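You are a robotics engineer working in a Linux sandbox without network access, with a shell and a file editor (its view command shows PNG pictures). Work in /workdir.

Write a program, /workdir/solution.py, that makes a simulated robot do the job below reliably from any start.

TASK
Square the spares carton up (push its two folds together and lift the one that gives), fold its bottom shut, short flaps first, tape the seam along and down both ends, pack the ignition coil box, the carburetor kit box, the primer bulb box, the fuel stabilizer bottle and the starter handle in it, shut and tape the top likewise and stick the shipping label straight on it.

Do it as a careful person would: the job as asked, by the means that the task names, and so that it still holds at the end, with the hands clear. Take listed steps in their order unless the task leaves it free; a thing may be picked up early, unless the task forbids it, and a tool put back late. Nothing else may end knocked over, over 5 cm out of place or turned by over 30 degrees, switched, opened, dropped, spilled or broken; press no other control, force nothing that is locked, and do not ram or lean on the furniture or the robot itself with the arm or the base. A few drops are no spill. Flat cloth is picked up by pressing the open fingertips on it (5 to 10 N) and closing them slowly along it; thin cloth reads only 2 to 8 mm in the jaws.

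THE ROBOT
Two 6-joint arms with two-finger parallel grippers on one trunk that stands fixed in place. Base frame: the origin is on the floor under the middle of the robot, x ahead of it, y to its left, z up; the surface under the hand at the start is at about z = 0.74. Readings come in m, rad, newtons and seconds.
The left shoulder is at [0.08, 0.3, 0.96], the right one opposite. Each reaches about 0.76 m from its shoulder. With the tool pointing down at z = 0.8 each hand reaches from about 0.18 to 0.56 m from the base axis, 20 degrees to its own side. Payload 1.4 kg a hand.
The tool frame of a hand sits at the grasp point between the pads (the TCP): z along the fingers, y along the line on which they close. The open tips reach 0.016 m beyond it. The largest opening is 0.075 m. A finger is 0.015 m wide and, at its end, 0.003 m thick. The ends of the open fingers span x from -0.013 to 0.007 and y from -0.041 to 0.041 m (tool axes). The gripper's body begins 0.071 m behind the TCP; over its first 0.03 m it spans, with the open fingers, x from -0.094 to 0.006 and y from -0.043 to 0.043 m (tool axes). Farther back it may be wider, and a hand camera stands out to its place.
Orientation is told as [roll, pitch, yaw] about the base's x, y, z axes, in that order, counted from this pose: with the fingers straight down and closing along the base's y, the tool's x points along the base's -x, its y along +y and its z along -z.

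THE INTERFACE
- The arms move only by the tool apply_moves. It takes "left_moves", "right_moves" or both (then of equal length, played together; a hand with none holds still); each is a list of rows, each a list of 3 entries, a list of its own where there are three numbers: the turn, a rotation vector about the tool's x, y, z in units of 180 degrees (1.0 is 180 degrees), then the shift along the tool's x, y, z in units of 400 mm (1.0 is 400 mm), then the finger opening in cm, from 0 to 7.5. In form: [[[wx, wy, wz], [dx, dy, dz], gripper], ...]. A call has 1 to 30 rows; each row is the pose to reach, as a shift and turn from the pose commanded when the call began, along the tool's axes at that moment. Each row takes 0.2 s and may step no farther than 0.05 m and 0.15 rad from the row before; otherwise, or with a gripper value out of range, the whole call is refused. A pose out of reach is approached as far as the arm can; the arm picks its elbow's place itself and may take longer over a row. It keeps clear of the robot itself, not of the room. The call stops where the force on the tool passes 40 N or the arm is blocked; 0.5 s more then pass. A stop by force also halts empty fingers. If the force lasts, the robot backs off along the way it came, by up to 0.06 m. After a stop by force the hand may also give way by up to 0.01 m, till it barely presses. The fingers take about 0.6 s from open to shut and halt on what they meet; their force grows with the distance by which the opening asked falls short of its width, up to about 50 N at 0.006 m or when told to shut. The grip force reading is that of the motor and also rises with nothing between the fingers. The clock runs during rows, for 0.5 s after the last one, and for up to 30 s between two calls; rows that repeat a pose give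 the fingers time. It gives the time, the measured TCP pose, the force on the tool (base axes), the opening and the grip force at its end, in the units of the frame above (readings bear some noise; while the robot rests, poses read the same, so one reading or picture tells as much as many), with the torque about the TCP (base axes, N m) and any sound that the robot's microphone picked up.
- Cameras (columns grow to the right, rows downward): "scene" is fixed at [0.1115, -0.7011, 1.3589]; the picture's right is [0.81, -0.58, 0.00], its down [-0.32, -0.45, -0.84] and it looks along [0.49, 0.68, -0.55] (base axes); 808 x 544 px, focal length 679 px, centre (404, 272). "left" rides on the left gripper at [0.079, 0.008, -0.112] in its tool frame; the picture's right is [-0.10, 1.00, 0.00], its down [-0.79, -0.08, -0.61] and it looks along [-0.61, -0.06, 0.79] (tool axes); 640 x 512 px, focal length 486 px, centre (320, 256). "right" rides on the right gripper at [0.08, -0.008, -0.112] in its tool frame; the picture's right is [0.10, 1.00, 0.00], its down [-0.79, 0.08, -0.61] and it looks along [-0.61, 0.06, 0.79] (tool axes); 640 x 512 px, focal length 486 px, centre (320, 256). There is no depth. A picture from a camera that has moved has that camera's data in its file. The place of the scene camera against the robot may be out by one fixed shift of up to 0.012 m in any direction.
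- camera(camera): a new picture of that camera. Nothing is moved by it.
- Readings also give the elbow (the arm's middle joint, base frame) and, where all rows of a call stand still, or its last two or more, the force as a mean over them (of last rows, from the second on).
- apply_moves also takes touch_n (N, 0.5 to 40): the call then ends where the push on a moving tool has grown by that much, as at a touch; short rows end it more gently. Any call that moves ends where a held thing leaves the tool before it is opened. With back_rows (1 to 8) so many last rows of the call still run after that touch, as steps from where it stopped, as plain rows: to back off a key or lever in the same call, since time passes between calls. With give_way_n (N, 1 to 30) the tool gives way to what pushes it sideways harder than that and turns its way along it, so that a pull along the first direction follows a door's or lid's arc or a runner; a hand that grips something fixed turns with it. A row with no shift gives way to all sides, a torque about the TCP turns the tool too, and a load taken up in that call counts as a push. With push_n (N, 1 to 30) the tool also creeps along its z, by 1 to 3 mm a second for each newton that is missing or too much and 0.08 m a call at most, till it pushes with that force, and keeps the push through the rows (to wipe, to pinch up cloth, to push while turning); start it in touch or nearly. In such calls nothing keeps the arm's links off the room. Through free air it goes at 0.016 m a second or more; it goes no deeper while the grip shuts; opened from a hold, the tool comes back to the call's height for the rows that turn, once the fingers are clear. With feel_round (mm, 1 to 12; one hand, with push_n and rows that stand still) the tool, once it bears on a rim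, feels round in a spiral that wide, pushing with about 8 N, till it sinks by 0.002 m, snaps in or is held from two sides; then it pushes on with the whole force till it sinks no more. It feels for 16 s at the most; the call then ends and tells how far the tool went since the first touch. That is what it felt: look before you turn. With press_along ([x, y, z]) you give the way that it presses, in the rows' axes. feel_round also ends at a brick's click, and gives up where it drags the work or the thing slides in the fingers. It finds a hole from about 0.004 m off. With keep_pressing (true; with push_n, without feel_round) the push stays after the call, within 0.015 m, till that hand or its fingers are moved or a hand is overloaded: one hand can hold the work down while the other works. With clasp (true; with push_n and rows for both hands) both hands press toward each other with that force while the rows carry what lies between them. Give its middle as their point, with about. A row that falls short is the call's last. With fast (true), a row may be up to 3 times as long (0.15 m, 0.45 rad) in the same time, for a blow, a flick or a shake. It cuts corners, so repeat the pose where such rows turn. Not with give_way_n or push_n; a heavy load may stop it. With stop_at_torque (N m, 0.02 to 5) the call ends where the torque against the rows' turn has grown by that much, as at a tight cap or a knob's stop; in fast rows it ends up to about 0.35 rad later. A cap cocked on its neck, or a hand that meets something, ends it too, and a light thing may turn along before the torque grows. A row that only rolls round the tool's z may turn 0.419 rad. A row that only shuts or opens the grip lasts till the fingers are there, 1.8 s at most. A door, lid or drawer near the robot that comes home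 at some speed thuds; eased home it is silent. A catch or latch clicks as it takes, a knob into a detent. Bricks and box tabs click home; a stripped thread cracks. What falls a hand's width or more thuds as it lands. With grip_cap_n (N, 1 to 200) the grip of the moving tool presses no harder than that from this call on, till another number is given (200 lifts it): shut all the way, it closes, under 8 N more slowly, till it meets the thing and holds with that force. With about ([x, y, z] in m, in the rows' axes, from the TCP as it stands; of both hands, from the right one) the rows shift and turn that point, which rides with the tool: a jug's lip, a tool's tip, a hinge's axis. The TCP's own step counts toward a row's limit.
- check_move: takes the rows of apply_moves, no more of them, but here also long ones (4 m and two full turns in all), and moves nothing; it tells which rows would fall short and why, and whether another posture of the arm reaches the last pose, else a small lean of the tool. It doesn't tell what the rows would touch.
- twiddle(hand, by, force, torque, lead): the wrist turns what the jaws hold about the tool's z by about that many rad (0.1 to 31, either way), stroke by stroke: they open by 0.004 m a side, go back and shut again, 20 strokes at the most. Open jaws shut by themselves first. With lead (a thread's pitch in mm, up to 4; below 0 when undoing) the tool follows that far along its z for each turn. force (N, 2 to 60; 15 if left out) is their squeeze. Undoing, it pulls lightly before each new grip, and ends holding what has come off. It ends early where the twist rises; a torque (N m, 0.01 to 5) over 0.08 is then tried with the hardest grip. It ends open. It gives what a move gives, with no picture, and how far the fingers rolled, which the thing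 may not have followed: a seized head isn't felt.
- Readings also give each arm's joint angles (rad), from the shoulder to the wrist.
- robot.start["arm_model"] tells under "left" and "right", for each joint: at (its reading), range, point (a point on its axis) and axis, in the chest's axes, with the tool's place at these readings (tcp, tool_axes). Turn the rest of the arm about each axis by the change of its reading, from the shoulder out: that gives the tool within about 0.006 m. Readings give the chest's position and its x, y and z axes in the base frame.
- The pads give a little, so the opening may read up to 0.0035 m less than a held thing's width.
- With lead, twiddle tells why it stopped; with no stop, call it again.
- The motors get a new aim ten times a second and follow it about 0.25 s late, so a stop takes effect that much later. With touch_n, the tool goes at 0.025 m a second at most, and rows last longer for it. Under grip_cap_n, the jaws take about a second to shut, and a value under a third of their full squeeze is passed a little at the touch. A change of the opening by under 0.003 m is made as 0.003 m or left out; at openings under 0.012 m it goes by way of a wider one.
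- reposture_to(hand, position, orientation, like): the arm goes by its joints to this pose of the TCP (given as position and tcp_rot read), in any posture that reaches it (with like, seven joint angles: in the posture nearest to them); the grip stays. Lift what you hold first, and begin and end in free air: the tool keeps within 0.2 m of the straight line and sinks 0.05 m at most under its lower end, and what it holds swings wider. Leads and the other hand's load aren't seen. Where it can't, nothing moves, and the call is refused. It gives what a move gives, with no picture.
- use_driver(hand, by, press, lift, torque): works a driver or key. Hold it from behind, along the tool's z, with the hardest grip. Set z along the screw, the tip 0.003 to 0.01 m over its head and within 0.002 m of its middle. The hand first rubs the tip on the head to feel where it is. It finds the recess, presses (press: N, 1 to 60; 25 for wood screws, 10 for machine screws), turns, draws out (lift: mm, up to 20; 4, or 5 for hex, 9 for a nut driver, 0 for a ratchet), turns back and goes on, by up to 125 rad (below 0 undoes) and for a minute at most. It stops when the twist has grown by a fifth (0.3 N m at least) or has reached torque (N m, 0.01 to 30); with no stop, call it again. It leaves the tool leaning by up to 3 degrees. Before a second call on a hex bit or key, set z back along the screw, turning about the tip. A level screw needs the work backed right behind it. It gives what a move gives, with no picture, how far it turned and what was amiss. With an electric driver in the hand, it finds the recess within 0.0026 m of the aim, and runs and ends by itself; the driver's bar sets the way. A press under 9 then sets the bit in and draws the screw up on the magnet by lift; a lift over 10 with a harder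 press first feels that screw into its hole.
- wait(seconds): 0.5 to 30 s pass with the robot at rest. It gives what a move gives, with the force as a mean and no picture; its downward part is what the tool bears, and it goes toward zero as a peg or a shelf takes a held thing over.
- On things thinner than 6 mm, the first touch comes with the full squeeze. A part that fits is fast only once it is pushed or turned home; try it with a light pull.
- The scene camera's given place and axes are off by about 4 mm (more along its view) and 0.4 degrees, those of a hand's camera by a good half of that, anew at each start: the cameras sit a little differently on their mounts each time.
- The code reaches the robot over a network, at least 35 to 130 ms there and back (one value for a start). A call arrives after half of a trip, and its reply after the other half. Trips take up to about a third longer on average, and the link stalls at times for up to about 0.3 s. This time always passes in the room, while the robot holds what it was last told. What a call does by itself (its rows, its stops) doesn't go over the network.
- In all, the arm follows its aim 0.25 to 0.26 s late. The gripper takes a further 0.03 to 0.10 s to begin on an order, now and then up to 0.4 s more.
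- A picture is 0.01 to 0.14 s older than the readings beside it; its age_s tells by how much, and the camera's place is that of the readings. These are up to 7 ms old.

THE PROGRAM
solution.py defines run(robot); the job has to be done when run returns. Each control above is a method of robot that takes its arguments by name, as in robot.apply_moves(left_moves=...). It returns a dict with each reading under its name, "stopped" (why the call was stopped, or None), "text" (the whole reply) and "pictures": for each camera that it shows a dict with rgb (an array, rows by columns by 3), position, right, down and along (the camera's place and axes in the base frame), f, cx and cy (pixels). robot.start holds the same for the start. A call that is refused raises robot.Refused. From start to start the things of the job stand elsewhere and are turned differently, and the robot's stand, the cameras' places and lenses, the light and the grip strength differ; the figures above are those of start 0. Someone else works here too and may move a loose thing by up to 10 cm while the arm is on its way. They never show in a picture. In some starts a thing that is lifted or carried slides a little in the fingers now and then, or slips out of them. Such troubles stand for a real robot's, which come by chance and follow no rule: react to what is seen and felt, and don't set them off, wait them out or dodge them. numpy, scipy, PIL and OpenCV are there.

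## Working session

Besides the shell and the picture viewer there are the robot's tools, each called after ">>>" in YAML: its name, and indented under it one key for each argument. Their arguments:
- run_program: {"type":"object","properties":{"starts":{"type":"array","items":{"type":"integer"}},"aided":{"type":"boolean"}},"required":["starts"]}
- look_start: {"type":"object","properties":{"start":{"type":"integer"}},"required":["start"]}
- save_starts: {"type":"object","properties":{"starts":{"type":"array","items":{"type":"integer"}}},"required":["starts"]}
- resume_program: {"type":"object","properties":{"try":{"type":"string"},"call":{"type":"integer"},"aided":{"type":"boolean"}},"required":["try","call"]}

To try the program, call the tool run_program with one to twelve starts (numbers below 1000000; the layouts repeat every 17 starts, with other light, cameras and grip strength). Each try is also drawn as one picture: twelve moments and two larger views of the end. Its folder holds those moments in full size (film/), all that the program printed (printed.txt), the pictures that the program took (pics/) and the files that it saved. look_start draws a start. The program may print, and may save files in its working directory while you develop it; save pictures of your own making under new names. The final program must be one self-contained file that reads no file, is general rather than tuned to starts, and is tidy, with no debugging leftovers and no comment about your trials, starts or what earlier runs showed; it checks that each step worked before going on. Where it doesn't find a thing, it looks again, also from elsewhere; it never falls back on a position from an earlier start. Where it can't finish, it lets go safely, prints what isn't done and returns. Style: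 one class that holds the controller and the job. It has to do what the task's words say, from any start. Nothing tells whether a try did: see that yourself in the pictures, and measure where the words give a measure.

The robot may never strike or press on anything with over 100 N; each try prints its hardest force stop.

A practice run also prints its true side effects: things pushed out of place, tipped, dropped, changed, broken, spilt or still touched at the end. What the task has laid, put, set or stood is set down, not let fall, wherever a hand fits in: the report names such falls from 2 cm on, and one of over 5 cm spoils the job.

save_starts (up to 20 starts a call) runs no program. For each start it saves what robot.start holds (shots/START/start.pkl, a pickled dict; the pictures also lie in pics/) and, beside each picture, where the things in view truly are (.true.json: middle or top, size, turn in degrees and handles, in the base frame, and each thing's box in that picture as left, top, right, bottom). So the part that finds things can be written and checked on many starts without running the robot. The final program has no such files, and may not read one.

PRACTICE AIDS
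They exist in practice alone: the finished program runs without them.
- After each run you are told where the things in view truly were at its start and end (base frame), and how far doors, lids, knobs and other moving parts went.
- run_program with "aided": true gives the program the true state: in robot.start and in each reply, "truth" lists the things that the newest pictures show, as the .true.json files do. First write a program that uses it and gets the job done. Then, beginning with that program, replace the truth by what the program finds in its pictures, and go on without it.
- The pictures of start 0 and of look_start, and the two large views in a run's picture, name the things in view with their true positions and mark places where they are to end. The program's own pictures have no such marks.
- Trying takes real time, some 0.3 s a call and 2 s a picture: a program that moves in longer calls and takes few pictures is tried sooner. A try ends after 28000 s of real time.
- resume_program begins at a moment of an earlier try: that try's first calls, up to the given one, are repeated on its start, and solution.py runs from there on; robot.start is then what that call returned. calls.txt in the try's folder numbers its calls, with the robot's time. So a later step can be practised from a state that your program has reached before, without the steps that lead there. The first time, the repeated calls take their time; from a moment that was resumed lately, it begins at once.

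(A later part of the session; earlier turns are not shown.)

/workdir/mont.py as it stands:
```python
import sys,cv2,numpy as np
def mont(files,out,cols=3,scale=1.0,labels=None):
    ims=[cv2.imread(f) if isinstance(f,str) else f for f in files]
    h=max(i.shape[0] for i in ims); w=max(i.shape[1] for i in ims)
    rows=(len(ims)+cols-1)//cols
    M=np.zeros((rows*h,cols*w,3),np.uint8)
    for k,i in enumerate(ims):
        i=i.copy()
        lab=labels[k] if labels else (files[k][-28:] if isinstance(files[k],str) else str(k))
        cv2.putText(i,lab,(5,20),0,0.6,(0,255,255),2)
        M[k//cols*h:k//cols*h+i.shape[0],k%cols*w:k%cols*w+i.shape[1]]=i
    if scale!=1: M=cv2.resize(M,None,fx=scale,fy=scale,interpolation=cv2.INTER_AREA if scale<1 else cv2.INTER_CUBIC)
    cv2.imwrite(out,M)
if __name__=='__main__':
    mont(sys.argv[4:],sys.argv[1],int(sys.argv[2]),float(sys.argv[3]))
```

View /workdir/v/a.png

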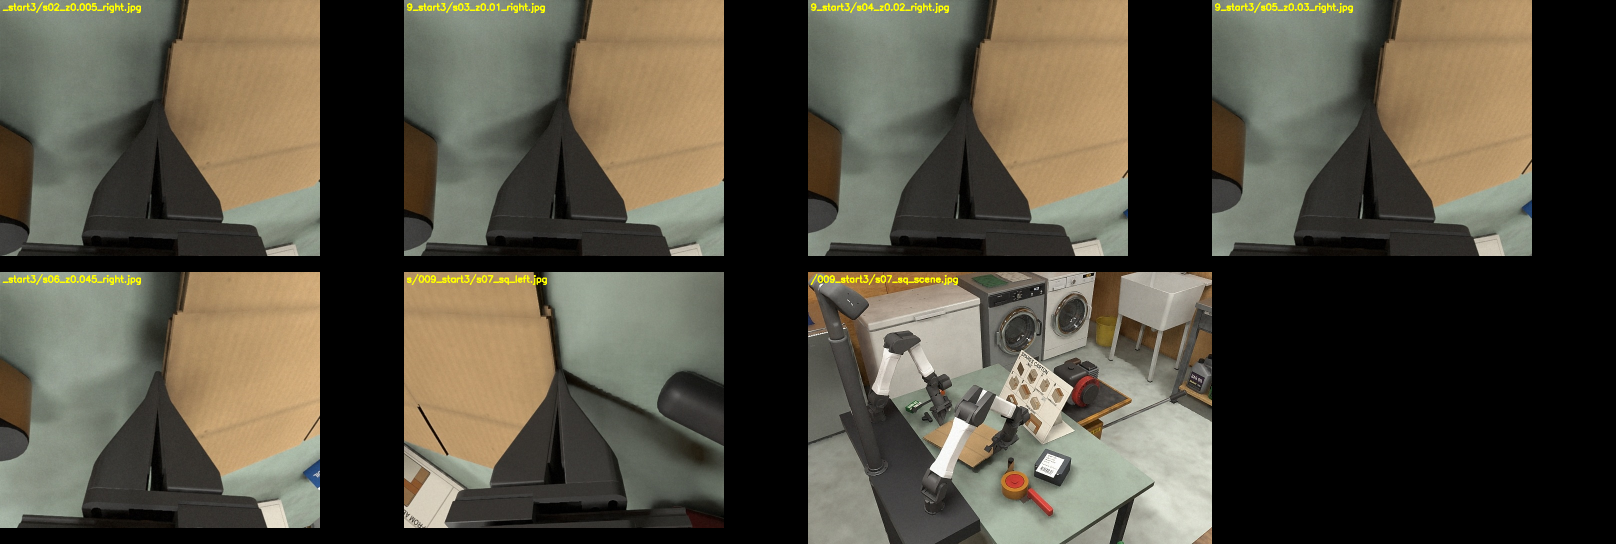

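```bash
cd /workdir; ls; cat lib.py
```

```text
__pycache__
b.sh
e1.py
e2.py
e3.py
geo.py
kin.py
lib.py
m.sh
mont.py
pics
runs
shots
solution.py
start0
t1.py
t2.py
t3.py
t3b.py
v
vis.py
import time,json,pickle
import numpy as np, cv2
from scipy.spatial.transform import Rotation as Rot
np.set_printoptions(precision=4,suppress=True,linewidth=200)
R0=np.diag([-1.,1.,-1.]); UP=np.array([0,0,1.]); HANDS=('left','right')
def rpy(r): return Rot.from_euler('xyz',r).as_matrix()@R0
def rv(v): return Rot.from_rotvec(np.asarray(v,float)).as_matrix()
def logr(R): return Rot.from_matrix(R).as_rotvec()
def Rz(a): return rv([0,0,np.radians(a)])
def Ry(a): return rv([0,np.radians(a),0])
def Rx(a): return rv([np.radians(a),0,0])
def V(*a): return np.array(a,float)
def unit(v): v=np.asarray(v,float); return v/np.linalg.norm(v)
def sind(a): return np.sin(np.radians(a))
def cosd(a): return np.cos(np.radians(a))
def zx(z,x):
    z=unit(z); x=unit(np.asarray(x,float)-z*np.dot(x,z)); return np.c_[x,np.cross(z,x),z]
def zy(z,y):
    z=unit(z); y=unit(np.asarray(y,float)-z*np.dot(y,z)); return np.c_[np.cross(y,z),y,z]
IDX=[0,1,3,4,5,6]
class Arm:
    def __init__(s,m,chest):
        s.at=np.array(m['at'])[IDX]; s.rng=np.array(m['range'])[IDX]
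        s.pt=np.array(m['point'])[IDX]+chest; s.ax=np.array(m['axis'])[IDX]; s.ax/=np.linalg.norm(s.ax,axis=1)[:,None]
        s.tcp=np.array(m['tcp'])+chest; s.R=Rot.from_matrix(np.array(m['tool_axes']).T).as_matrix()
        s.K=[np.array([[0,-a[2],a[1]],[a[2],0,-a[0]],[-a[1],a[0],0]]) for a in s.ax]; s.K2=[k@k for k in s.K]
    def fk(s,q,full=False):
        R=np.eye(3); t=np.zeros(3); P=[];A=[]
        for i in range(6):
            P.append(R@s.pt[i]+t);A.append(R@s.ax[i])
            d=q[i]-s.at[i]; r=np.eye(3)+np.sin(d)*s.K[i]+(1-np.cos(d))*s.K2[i]
            t=t+R@(s.pt[i]-r@s.pt[i]); R=R@r
        p=R@s.tcp+t
        return (p,R@s.R,np.array(P),np.array(A)) if full else (p,R@s.R)
    cal=np.zeros(15)
    def grav(s,q):
        p,R,P,A=s.fk(q,True)
        X=np.array([(P[1]+P[2])/2,P[2],(P[2]+P[3])/2,P[3],P[4],P[5],p+R@V(-.04,0,-.08)]); m=V(1,.4,.6,.4,.4,.4,.7); k=V(2,2,3,3,4,5,6)
        Mm=(k[None]>np.arange(6)[:,None])*m; c=Mm@X-Mm.sum(1)[:,None]*P
        return -9.81*(A[:,0]*c[:,1]-A[:,1]*c[:,0])
    def dq(s,q): return s.cal[:6]+np.radians([0,.09,.12,.3,.3,.3])*s.grav(q)
    def true(s,q):
        p,R=s.fk(q+s.dq(q)); return p+s.cal[12:15],R
    def solve(s,p,R,q):
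        d=s.dq(q); rng=s.rng; s.rng=rng+d[:,None]+V(.015,-.015)
        t,e=s.ik(p-s.cal[12:15],R,q+d); s.rng=rng
        return t-s.dq(t-d),e
    def jac(s,q,at=V(0,0,0)):
        p,R,P,A=s.fk(q,True); return np.vstack([np.cross(A,p+R@at-P).T,A.T])
    def ik(s,p,R,q=None,n=60):
        q=np.array(s.at if q is None else q,float)
        for _ in range(n):
            pp,RR,P,A=s.fk(q,True)
            e=np.r_[p-pp,0.2*logr(R@RR.T)]
            if e@e<1e-9: break
            J=np.vstack([np.cross(A,pp-P).T,0.2*A.T])
            dq=J.T@np.linalg.solve(J@J.T+1e-4*np.eye(6),e)
            dq*=min(1,0.4/np.abs(dq).max())
            q=np.clip(q+dq,s.rng[:,0],s.rng[:,1])
        return q,float(np.linalg.norm(e))
def ARMS():
    m={'left': {'at': [0.01222, 0.13718, 0.0, 1.59994, 1.38981, 1.58389, 0.01187], 'range': [[-2.58309, 3.01942], [-1.53589, 2.05949], [0.0, 0.0], [0.03491, 3.05433], [-1.53589, 1.53589], [0.03491, 3.10669], [-2.05949, 2.05949]], 'point': [[0.06, 0.3, -0.0409], [0.08, 0.2997, 0.0], [0.08, 0.2997, 0.0], [0.1161, 0.2993, 0.2615], [0.3676, 0.2962, 0.2802], [0.4082, 0.2957, 0.2067], [0.3692, 0.2967, 0.1709]], 'axis': [[0.0, 0.0, -1.0], [0.0122, 0.9999, 0.0], [0.0, 0.0, 0.0], [0.0122, 0.9999, 0.0], [0.0122, 0.9999, 0.0], [0.9998, -0.0122, 0.0148], [-0.015, -0.0129, 0.9998]], 'slides': [False, False, False, False, False, False, False], 'tcp': [0.3272, 0.2984, 0.0392], 'tool_axes': [[-0.9999, 0.0004, -0.0149], [0.0002, 0.9999, 0.0129], [0.015, 0.0129, -0.9998]]}, 'right': {'at': [0.84387, 0.44104, 0.0, 1.37672, 1.31196, 1.55806, 0.83758], 'range': [[-2.58309, 3.01942], [-1.53589, 2.05949], [0.0, 0.0], [0.03491, 3.05433], [-1.53589, 1.53589], [0.03491, 3.10669], [-2.05949, 2.05949]], 'point': [[0.06, -0.3, -0.0409], [0.0733, -0.285, 0.0], [0.0733, -0.285, 0.0], [0.1482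, -0.2008, 0.2387], [0.3158, -0.0123, 0.237], [0.3426, 0.0178, 0.1635], [0.3163, -0.0111, 0.1277]], 'axis': [[0.0, 0.0, 1.0], [-0.7473, 0.6645, 0.0], [0.0, 0.0, 0.0], [-0.7473, 0.6645, 0.0], [-0.7473, 0.6645, 0.0], [-0.6645, -0.7472, -0.0119], [-0.0016, 0.0174, -0.9998]], 'slides': [False, False, False, False, False, False, False], 'tcp': [0.2721, -0.0091, -0.0032], 'tool_axes': [[-1.0, -0.0065, 0.0015], [-0.0064, 0.9998, 0.0174], [-0.0016, 0.0174, -0.9998]]}}
    return {h:Arm(m[h],V(0,0,0.96)) for h in HANDS}
_LOG=open('log.txt','w') if __name__!='lib' else __import__('sys').stdout
def print(*a): _LOG.write(' '.join(str(x) for x in a)+'\n'); _LOG.flush()
FRIC=V(.007,.007,.010,.009,.007,.009)
KP=V(80,80,80,10,10,10)
class Dev:
    def __init__(s,robot,cal=None,state=None):
        s.robot=robot; s.r=robot.start; s.T={}; s.upd(s.r); s.n=0; s.k=0
        s.arm=ARMS()
        if cal:
            c=pickle.load(open(f'/workdir/v/cal{cal}.pkl','rb'))
            for h in HANDS: s.arm[h].cal=c[h]
        s.bias={h:np.zeros(6) for h in HANDS}; s.sgn={h:np.zeros(6) for h in HANDS}; s.grip={h:7.5 for h in HANDS}
        s.cmd={};s.des={};s.goal={};s.push={};s.qc={};s.at={h:V(0,0,.014) for h in HANDS}
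        if state: s.__dict__.update(pickle.load(open(state,'rb')))
        else:
            for h in HANDS: s.sync(h)
    def mark(s,name):
        s.wait(0.5); print('MARK',name,'call',s.n)
        pickle.dump({k:getattr(s,k) for k in('bias','sgn','grip','cmd','des','goal','push','qc','at','n','T','k','x') if hasattr(s,k)},open(f'mark_{name}.pkl','wb'))
    def sync(s,h):
        s.cmd[h]=(np.array(s.r[h+'_position']),rpy(s.r[h+'_tcp_rot'])); s.des[h]=s.q(h); s.goal[h]=s.pose(h); s.sgn[h]=np.zeros(6); s.push[h]=np.zeros(3); s.qc[h]=s.q(h)
    def upd(s,r):
        s.seen=set()
        for t in r.get('truth') or []: s.T[t['name']]=t; s.seen.add(t['name'])
    def q(s,h): return np.array(s.r[h+'_joint angles'])[IDX]
    def pose(s,h): return s.arm[h].true(s.q(h))
    def pos(s,h): return s.pose(h)[0]
    def rot(s,h): return s.pose(h)[1]
    def go(s,left=None,right=None,v=0.03,w=0.11,hold=0,quiet=False,ff=1,**kw):
        paths={h:(p if isinstance(p,list) else [p]) for h,p in (('left',left),('right',right)) if p is not None}
        n=max(len(p) for p in paths.values())
        cur={h:[*s.goal[h],s.grip[h],s.push[h]] for h in paths}; rows={h:[] for h in paths}
        for i in range(n):
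            nxt={}
            for h,P in paths.items():
                t=list(P[min(i,len(P)-1)])+[None]*4
                nxt[h]=[cur[h][k] if t[k] is None else t[k] for k in range(4)]; nxt[h][0]=np.array(nxt[h][0],float)
            m=int(max(1,*[np.ceil(max(np.linalg.norm(nxt[h][0]-cur[h][0])/v,np.linalg.norm(logr(cur[h][1].T@nxt[h][1]))/w,np.linalg.norm(nxt[h][3]-cur[h][3])/2)-1e-6) for h in paths]))
            for h in paths:
                a,b=cur[h],nxt[h]; W=logr(a[1].T@b[1])
                rows[h]+=[[a[0]+(b[0]-a[0])*k/m,a[1]@rv(W*k/m),b[2],a[3]+(b[3]-a[3])*k/m] for k in range(1,m+1)]
            cur=nxt
        for h in paths:
            rows[h]+=[rows[h][-1]]*hold
            q=s.des[h]; sg=s.sgn[h]; out=[]; worst=0
            for p,R,g,F in rows[h]:
                t,e=s.arm[h].solve(p,R,q); worst=max(worst,e); sg=np.clip(sg+(t-q)/0.002,-1,1); q=t
                qc=q+s.bias[h]+ff*FRIC*sg+s.arm[h].jac(q,s.at[h])[:3].T@F/KP; out.append((s.arm[h].fk(qc),g,q,sg,(p,R),F,qc))
            if worst>0.002: print('  IKERR',h,round(worst,4))
            rows[h]=out
        N=len(next(iter(rows.values()))); i=0
        while i<N:
            j=min(N,i+30)
            j=min([j]+[k for h in paths for k in range(i+1,j) if np.linalg.norm(logr(s.cmd[h][1].T@rows[h][k][0][1]))>2.8])
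            args={}
            for h in paths:
                p0,Ra=s.cmd[h]
                args[h+'_moves']=[[(logr(Ra.T@R)/np.pi).tolist(),(Ra.T@(p-p0)/0.4).tolist(),float(g)] for (p,R),g,*_ in rows[h][i:j]]
            s.r=s.robot.apply_moves(**args,**kw); s.upd(s.r); s.n+=1
            for h in paths: s.cmd[h],s.grip[h],s.des[h],s.sgn[h],s.goal[h],s.push[h],s.qc[h]=rows[h][j-1]
            if 'out of reach' in s.r['text']: s.r['stopped']='reach'
            if s.r['stopped']:
                print('  STOPPED',s.r['stopped'])
                for h in paths: s.sync(h)
                break
            i=j
        if not quiet: s.rep(list(paths))
        return not s.r['stopped']
    def settle(s,hs=HANDS,n=2,tol=0.002):
        for _ in range(n):
            todo=[h for h in hs if np.linalg.norm(s.pos(h)-s.goal[h][0])>tol or np.linalg.norm(logr(s.rot(h)@s.goal[h][1].T))>tol*8]
            if not todo: break
            for h in todo:
                e=s.des[h]-s.q(h); sg=np.where(np.abs(e)>0.003,np.sign(e),s.sgn[h])
                s.bias[h]=s.bias[h]+np.where(np.abs(e)>0.003,e,0); s.sgn[h]=sg
            s.go(**{h:s.goal[h] for h in todo},hold=1)
    def rep(s,hs=HANDS):
        for h in hs:
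            p,R=s.pose(h)
            print(f' #{s.n} t={s.r["t"]} {h[0]} p',np.round(p,3),'e',np.round(1e3*(p-s.goal[h][0]),1),'deg',np.round(np.degrees(logr(R@s.goal[h][1].T)),1),'F',s.r[h+'_ft_force'],'w',s.r[h+'_width'],'q',np.round(s.q(h),2))
            open('kp.txt','a').write(json.dumps([h,(s.q(h)-s.qc[h]).tolist(),(s.arm[h].jac(s.q(h)).T@np.r_[s.r[h+'_ft_force'],s.r[h+'_wrist_torque']]).tolist(),s.sgn[h].tolist(),s.arm[h].grav(s.q(h)).tolist()])+'\n')
        for l in s.r['text'].split('\n'):
            if not l.startswith(('t:','left_','right_','chest','right joints','left joints')): print('  TEXT',l)
    def post(s,h,p,R,like=None):
        q,e=s.arm[h].solve(np.array(p,float),R,s.des[h] if like is None else np.array(like,float)); P,RR=s.arm[h].fk(q+s.bias[h])
        s.r=s.robot.reposture_to(hand=h,position=P.tolist(),orientation=Rot.from_matrix(RR@R0).as_euler('xyz').tolist(),like=np.insert(q,2,0).tolist()); s.n+=1; s.upd(s.r)
        s.cmd[h]=(P,RR); s.des[h]=q; s.sgn[h]=np.zeros(6); s.goal[h]=(np.array(p,float),R); s.rep([h])
    def wait(s,t): s.r=s.robot.wait(seconds=t); s.n+=1; s.upd(s.r)
    def cam(s,c):
        r=s.robot.camera(camera=c); s.n+=1; s.upd(r); p=r['pictures'][c]
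        if c!='scene':
            a=s.arm[c]; q=s.q(c); tp,tR=np.array(s.r[c+'_position']),rpy(s.r[c+'_tcp_rot']); p1,R1=a.true(q)
            p=dict(p); p['position']=p1+R1@(tR.T@(p['position']-tp)+a.cal[6:9]); dR=R1@rv(a.cal[9:12])@tR.T
            for k in('right','down','along'): p[k]=dR@p[k]
        return p
    def snap(s,name,cams=('scene',)):
        s.k+=1
        for c in cams:
            p=s.cam(c); im=np.ascontiguousarray(p['rgb'][:,:,::-1])
            cv2.imwrite(f's{s.k:02d}_{name}_{c}.jpg',im,[1,95])
            pickle.dump({'pic':p,'T':{k:s.T[k] for k in s.seen},'r':{k:v for k,v in s.r.items() if k not in('pictures','truth')},'pose':{h:s.pose(h) for h in HANDS}},open(f's{s.k:02d}_{name}_{c}.pkl','wb'))
        s.state(name)
    def state(s,name=''):
        c=s.T.get('spares carton',{})
        print(f'== {name} #{s.n} carton',c.get('centre'),c.get('yaw'),c.get('tilt'),'' if 'spares carton' in s.seen else '(stale)',' '.join(''.join(w[0] if w!='back' else 'k' for w in k.split()[2:])+'=%d'%t['now'] for k,t in sorted(s.T.items()) if 'now' in t and k in s.seen))
```

```bash
cd /workdir; cat e2.py; cat e1.py 2>/dev/null | head -80; cat b.sh m.sh; cat v/truth.txt | head -60; ls runs
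```

```text
def run(robot):
    d=Dev(robot,3,'/workdir/runs/008_start3/mark_touch.pkl')
    c=d.T['spares carton']; o=V(*c['centre'][:2],0.74); C=Rz(c['yaw']); ex,ey=C[:,0],C[:,1]
    def tool(dirn,phi): return zx(dirn*cosd(phi)-UP*sind(phi),-ey)
    def at(tip,R,g=0,F=None): return (tip-0.016*R[:,2]+0.003*R[:,0],R,g,F)
    A=o-0.107*ex; B=o+0.105*ex
    Rl=tool(ex,60); Rr=tool(-ex,70)
    F=25
    d.go(left=(None,None,None,F*ex),right=(None,None,None,-F*ex),hold=3)
    p=d.goal['right'][0]
    for z in (0.005,0.01,0.02,0.03,0.045):
        d.go(right=(p+z*UP,None,None,-F*unit(ex+UP*z/0.36)),v=0.002); d.snap(f'z{z}',['right'])
        if d.T['spares carton back wall']['now']<150: break
    d.snap('sq',['scene','left'])
def run(robot):
    d=Dev(robot)
    # left camera looks at right hand
    Rl=zx([0,-cosd(40),-sind(40)],[0,1,-1])
    Rl=zx([0,-1,-0.8],[0,1,-1])
    Rl=zx([0,-sind(30),-cosd(30)],[0,1,0])
    d.go(left=([0.36,0.2,0.92],Rz(-90)@Ry(-45)@R0),right=([0.36,-0.1,0.9],R0))
    d.snap('a',['left'])
    d.go(right=([0.36,-0.1,0.9],Rz(90)@R0)); d.snap('b',['left'])
    d.go(right=(None,None,0),hold=3); d.snap('c',['left'])
    d.go(right=([0.36,-0.1,0.9],Rz(0)@R0)); d.snap('d',['left'])
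    d.go(right=([0.36,-0.1,0.9],Rz(-60)@R0,7.5)); d.snap('e',['left'])
    d.go(right=([0.36,-0.05,0.95],Rz(90)@Ry(-80)@R0,7.5)); d.snap('f',['left','scene'])
#!/bin/bash
cat lib.py "$@" > solution.py; python3 -m py_compile solution.py
#!/bin/bash
# m.sh cols scale [glob]  -> montage of the last run's snaps
d=$(ls -d runs/* | sort | tail -1); python3 mont.py v/a.png $1 $2 $d/${3:-s}*${4}.jpg; echo $d
0 L [0.327, 0.2984, 0.9992] R [0.2721, -0.0091, 0.9567] [0.017, 0.002, 0.007] chest [-0.0, -0.0001, 0.9601] cam [ 0.1115 -0.7011  1.3589] 678.6 486.4 486.4
     spares carton [0.35, 0.035, 0.742] [0.21, 0.096, 0.004] 2.0
     ignition coil box [0.581, 0.357, 0.758] [0.085, 0.052, 0.036] 4.0
     spares carton inside [0.352, -0.007, 0.818] [0.198, 0.138] 2.0
     carburetor kit box [0.346, 0.229, 0.752] [0.075, 0.048, 0.024] 122.0
     primer bulb box [0.476, 0.297, 0.756] [0.05, 0.04, 0.032] -134.0
     fuel stabilizer bottle [0.307, 0.458, 0.753] [0.088, 0.044, 0.026] 176.0
     starter handle [0.248, 0.343, 0.75] [0.078, 0.044, 0.02] -90.0
     shipping label [0.534, -0.339, 0.815] [0.076, 0.114, 0.0] -63.0
     spares carton left wall [0.32, 0.034, 0.748] [0.395, 0.037, 0.749] 2.0
     spares carton back wall [0.5, 0.041, 0.751] [0.605, 0.045, 0.749] 178.0
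1 L [0.223, 0.5076, 1.0211] R [0.2732, -0.0311, 0.983] [-0.002, -0.014, 0.007] chest [0.0, -0.0001, 0.9601] cam [-0.2852  1.5908  1.361 ] 747.3 486.4 486.4
     spares carton [0.492, 0.053, 0.742] [0.21, 0.096, 0.004] -87.0
     ignition coil box [0.669, 0.385, 0.758] [0.085, 0.052, 0.036] 84.0
     spares carton inside [0.45, 0.051, 0.818] [0.198, 0.138] -87.0
     carburetor kit box [0.417, 0.221, 0.752] [0.075, 0.048, 0.024] -174.0
     primer bulb box [0.468, 0.463, 0.756] [0.05, 0.04, 0.032] -85.0
     fuel stabilizer bottle [0.589, 0.227, 0.753] [0.088, 0.044, 0.026] -103.0
     starter handle [0.314, 0.172, 0.75] [0.078, 0.044, 0.02] 57.0
     shipping label [0.553, -0.463, 0.815] [0.076, 0.114, 0.0] -62.0
     spares carton back wall [0.498, -0.097, 0.751] [0.503, -0.202, 0.749] 178.0
     spares carton left wall [0.49, 0.083, 0.748] [0.494, 0.008, 0.749] 2.0
     red tape gun [0.353, -0.379, 0.769] [0.307, 0.125, 0.058] 91.0
2 L [0.3093, 0.2487, 0.9556] R [0.27, -0.0533, 0.9563] [0.004, -0.014, 0.004] chest [0.0, 0.0002, 0.9601] cam [ 0.1278 -0.6431  1.4775] 663.7 486.4 486.4
     spares carton [0.368, 0.031, 0.742] [0.21, 0.096, 0.004] -119.0
     ignition coil box [0.365, 0.322, 0.758] [0.085, 0.052, 0.036] -30.0
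     spares carton inside [0.332, 0.051, 0.818] [0.198, 0.138] -119.0
     carburetor kit box [0.228, 0.222, 0.752] [0.075, 0.048, 0.024] -22.0
     primer bulb box [0.412, 0.462, 0.756] [0.05, 0.04, 0.032] -153.0
     fuel stabilizer bottle [0.477, 0.223, 0.753] [0.088, 0.044, 0.026] -10.0
     starter handle [0.542, 0.325, 0.75] [0.078, 0.044, 0.02] 123.0
     shipping label [0.432, -0.372, 0.815] [0.076, 0.114, 0.0] -101.0
     spares carton back wall [0.295, -0.1, 0.751] [0.243, -0.191, 0.749] 178.0
     spares carton right wall [0.28, -0.126, 0.744] [0.317, -0.061, 0.743] 2.0
3 L [0.2777, 0.3293, 1.0291] R [0.2717, 0.0083, 0.9571] [0.021, 0.002, 0.007] chest [-0.0002, 0.0001, 0.9599] cam [-0.2006 -1.1592  1.9075] 747.3 486.4 486.4
     spares carton [0.357, 0.124, 0.742] [0.21, 0.096, 0.004] -76.0
     ignition coil box [0.568, 0.298, 0.758] [0.085, 0.052, 0.036] -24.0
     spares carton inside [0.316, 0.114, 0.818] [0.198, 0.138] -76.0
     carburetor kit box [0.275, 0.443, 0.752] [0.075, 0.048, 0.024] 23.0
     primer bulb box [0.443, 0.494, 0.756] [0.05, 0.04, 0.032] -74.0
     fuel stabilizer bottle [0.397, 0.355, 0.753] [0.088, 0.044, 0.026] -61.0
     starter handle [0.289, 0.322, 0.75] [0.078, 0.044, 0.02] -93.0
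     shipping label [0.549, -0.338, 0.815] [0.076, 0.114, 0.0] -63.0
     spares carton back wall [0.392, -0.022, 0.751] [0.417, -0.124, 0.749] 178.0
     spares carton right wall [0.399, -0.052, 0.744] [0.382, 0.021, 0.743] 2.0
     spares carton left wall [0.35, 0.153, 0.748] [0.368, 0.08, 0.749] 2.0
4 L [0.3428, 0.1998, 0.9552] R [0.3242, -0.0888, 0.9562] [0.0, -0.017, 0.007] chest [0.0001, 0.0001, 0.9598] cam [ 0.0351 -1.081   1.6748] 718.0 486.4 486.4
     spares carton [0.443, -0.014, 0.742] [0.21, 0.096, 0.004] -71.0
     ignition coil box [0.669, 0.243, 0.758] [0.085, 0.052, 0.036] 135.0
     spares carton inside [0.403, -0.028, 0.818] [0.198, 0.138] -71.0
     carburetor kit box [0.671, 0.404, 0.752] [0.075, 0.048, 0.024] -152.0
     primer bulb box [0.454, 0.275, 0.756] [0.05, 0.04, 0.032] -168.0
     fuel stabilizer bottle [0.295, 0.397, 0.753] [0.088, 0.044, 0.026] -147.0
     starter handle [0.269, 0.21, 0.75] [0.078, 0.044, 0.02] 7.0
     shipping label [0.495, -0.359, 0.815] [0.076, 0.114, 0.0] -100.0
     spares carton left wall [0.433, 0.014, 0.748] [0.457, -0.057, 0.749] 2.0
     spares carton back wall [0.491, -0.156, 0.751] [0.525, -0.255, 0.749] 178.0
5 L [0.329, 0.218, 1.0005] R [0.3559, -0.4815, 0.9546] [-0.024, -0.007, -0.004] chest [0.0, -0.0001, 0.96] cam [-0.0785  1.1582  1.2517] 747.3 486.4 486.4
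     spares carton [0.417, 0.001, 0.742] [0.21, 0.096, 0.004] -97.0
     ignition coil box [0.59, 0.006, 0.758] [0.085, 0.052, 0.036] 93.0
002_start3
003_start0
004_start3
005_start14
006_start14
006_start3
007_start3
008_start3
009_start3
```

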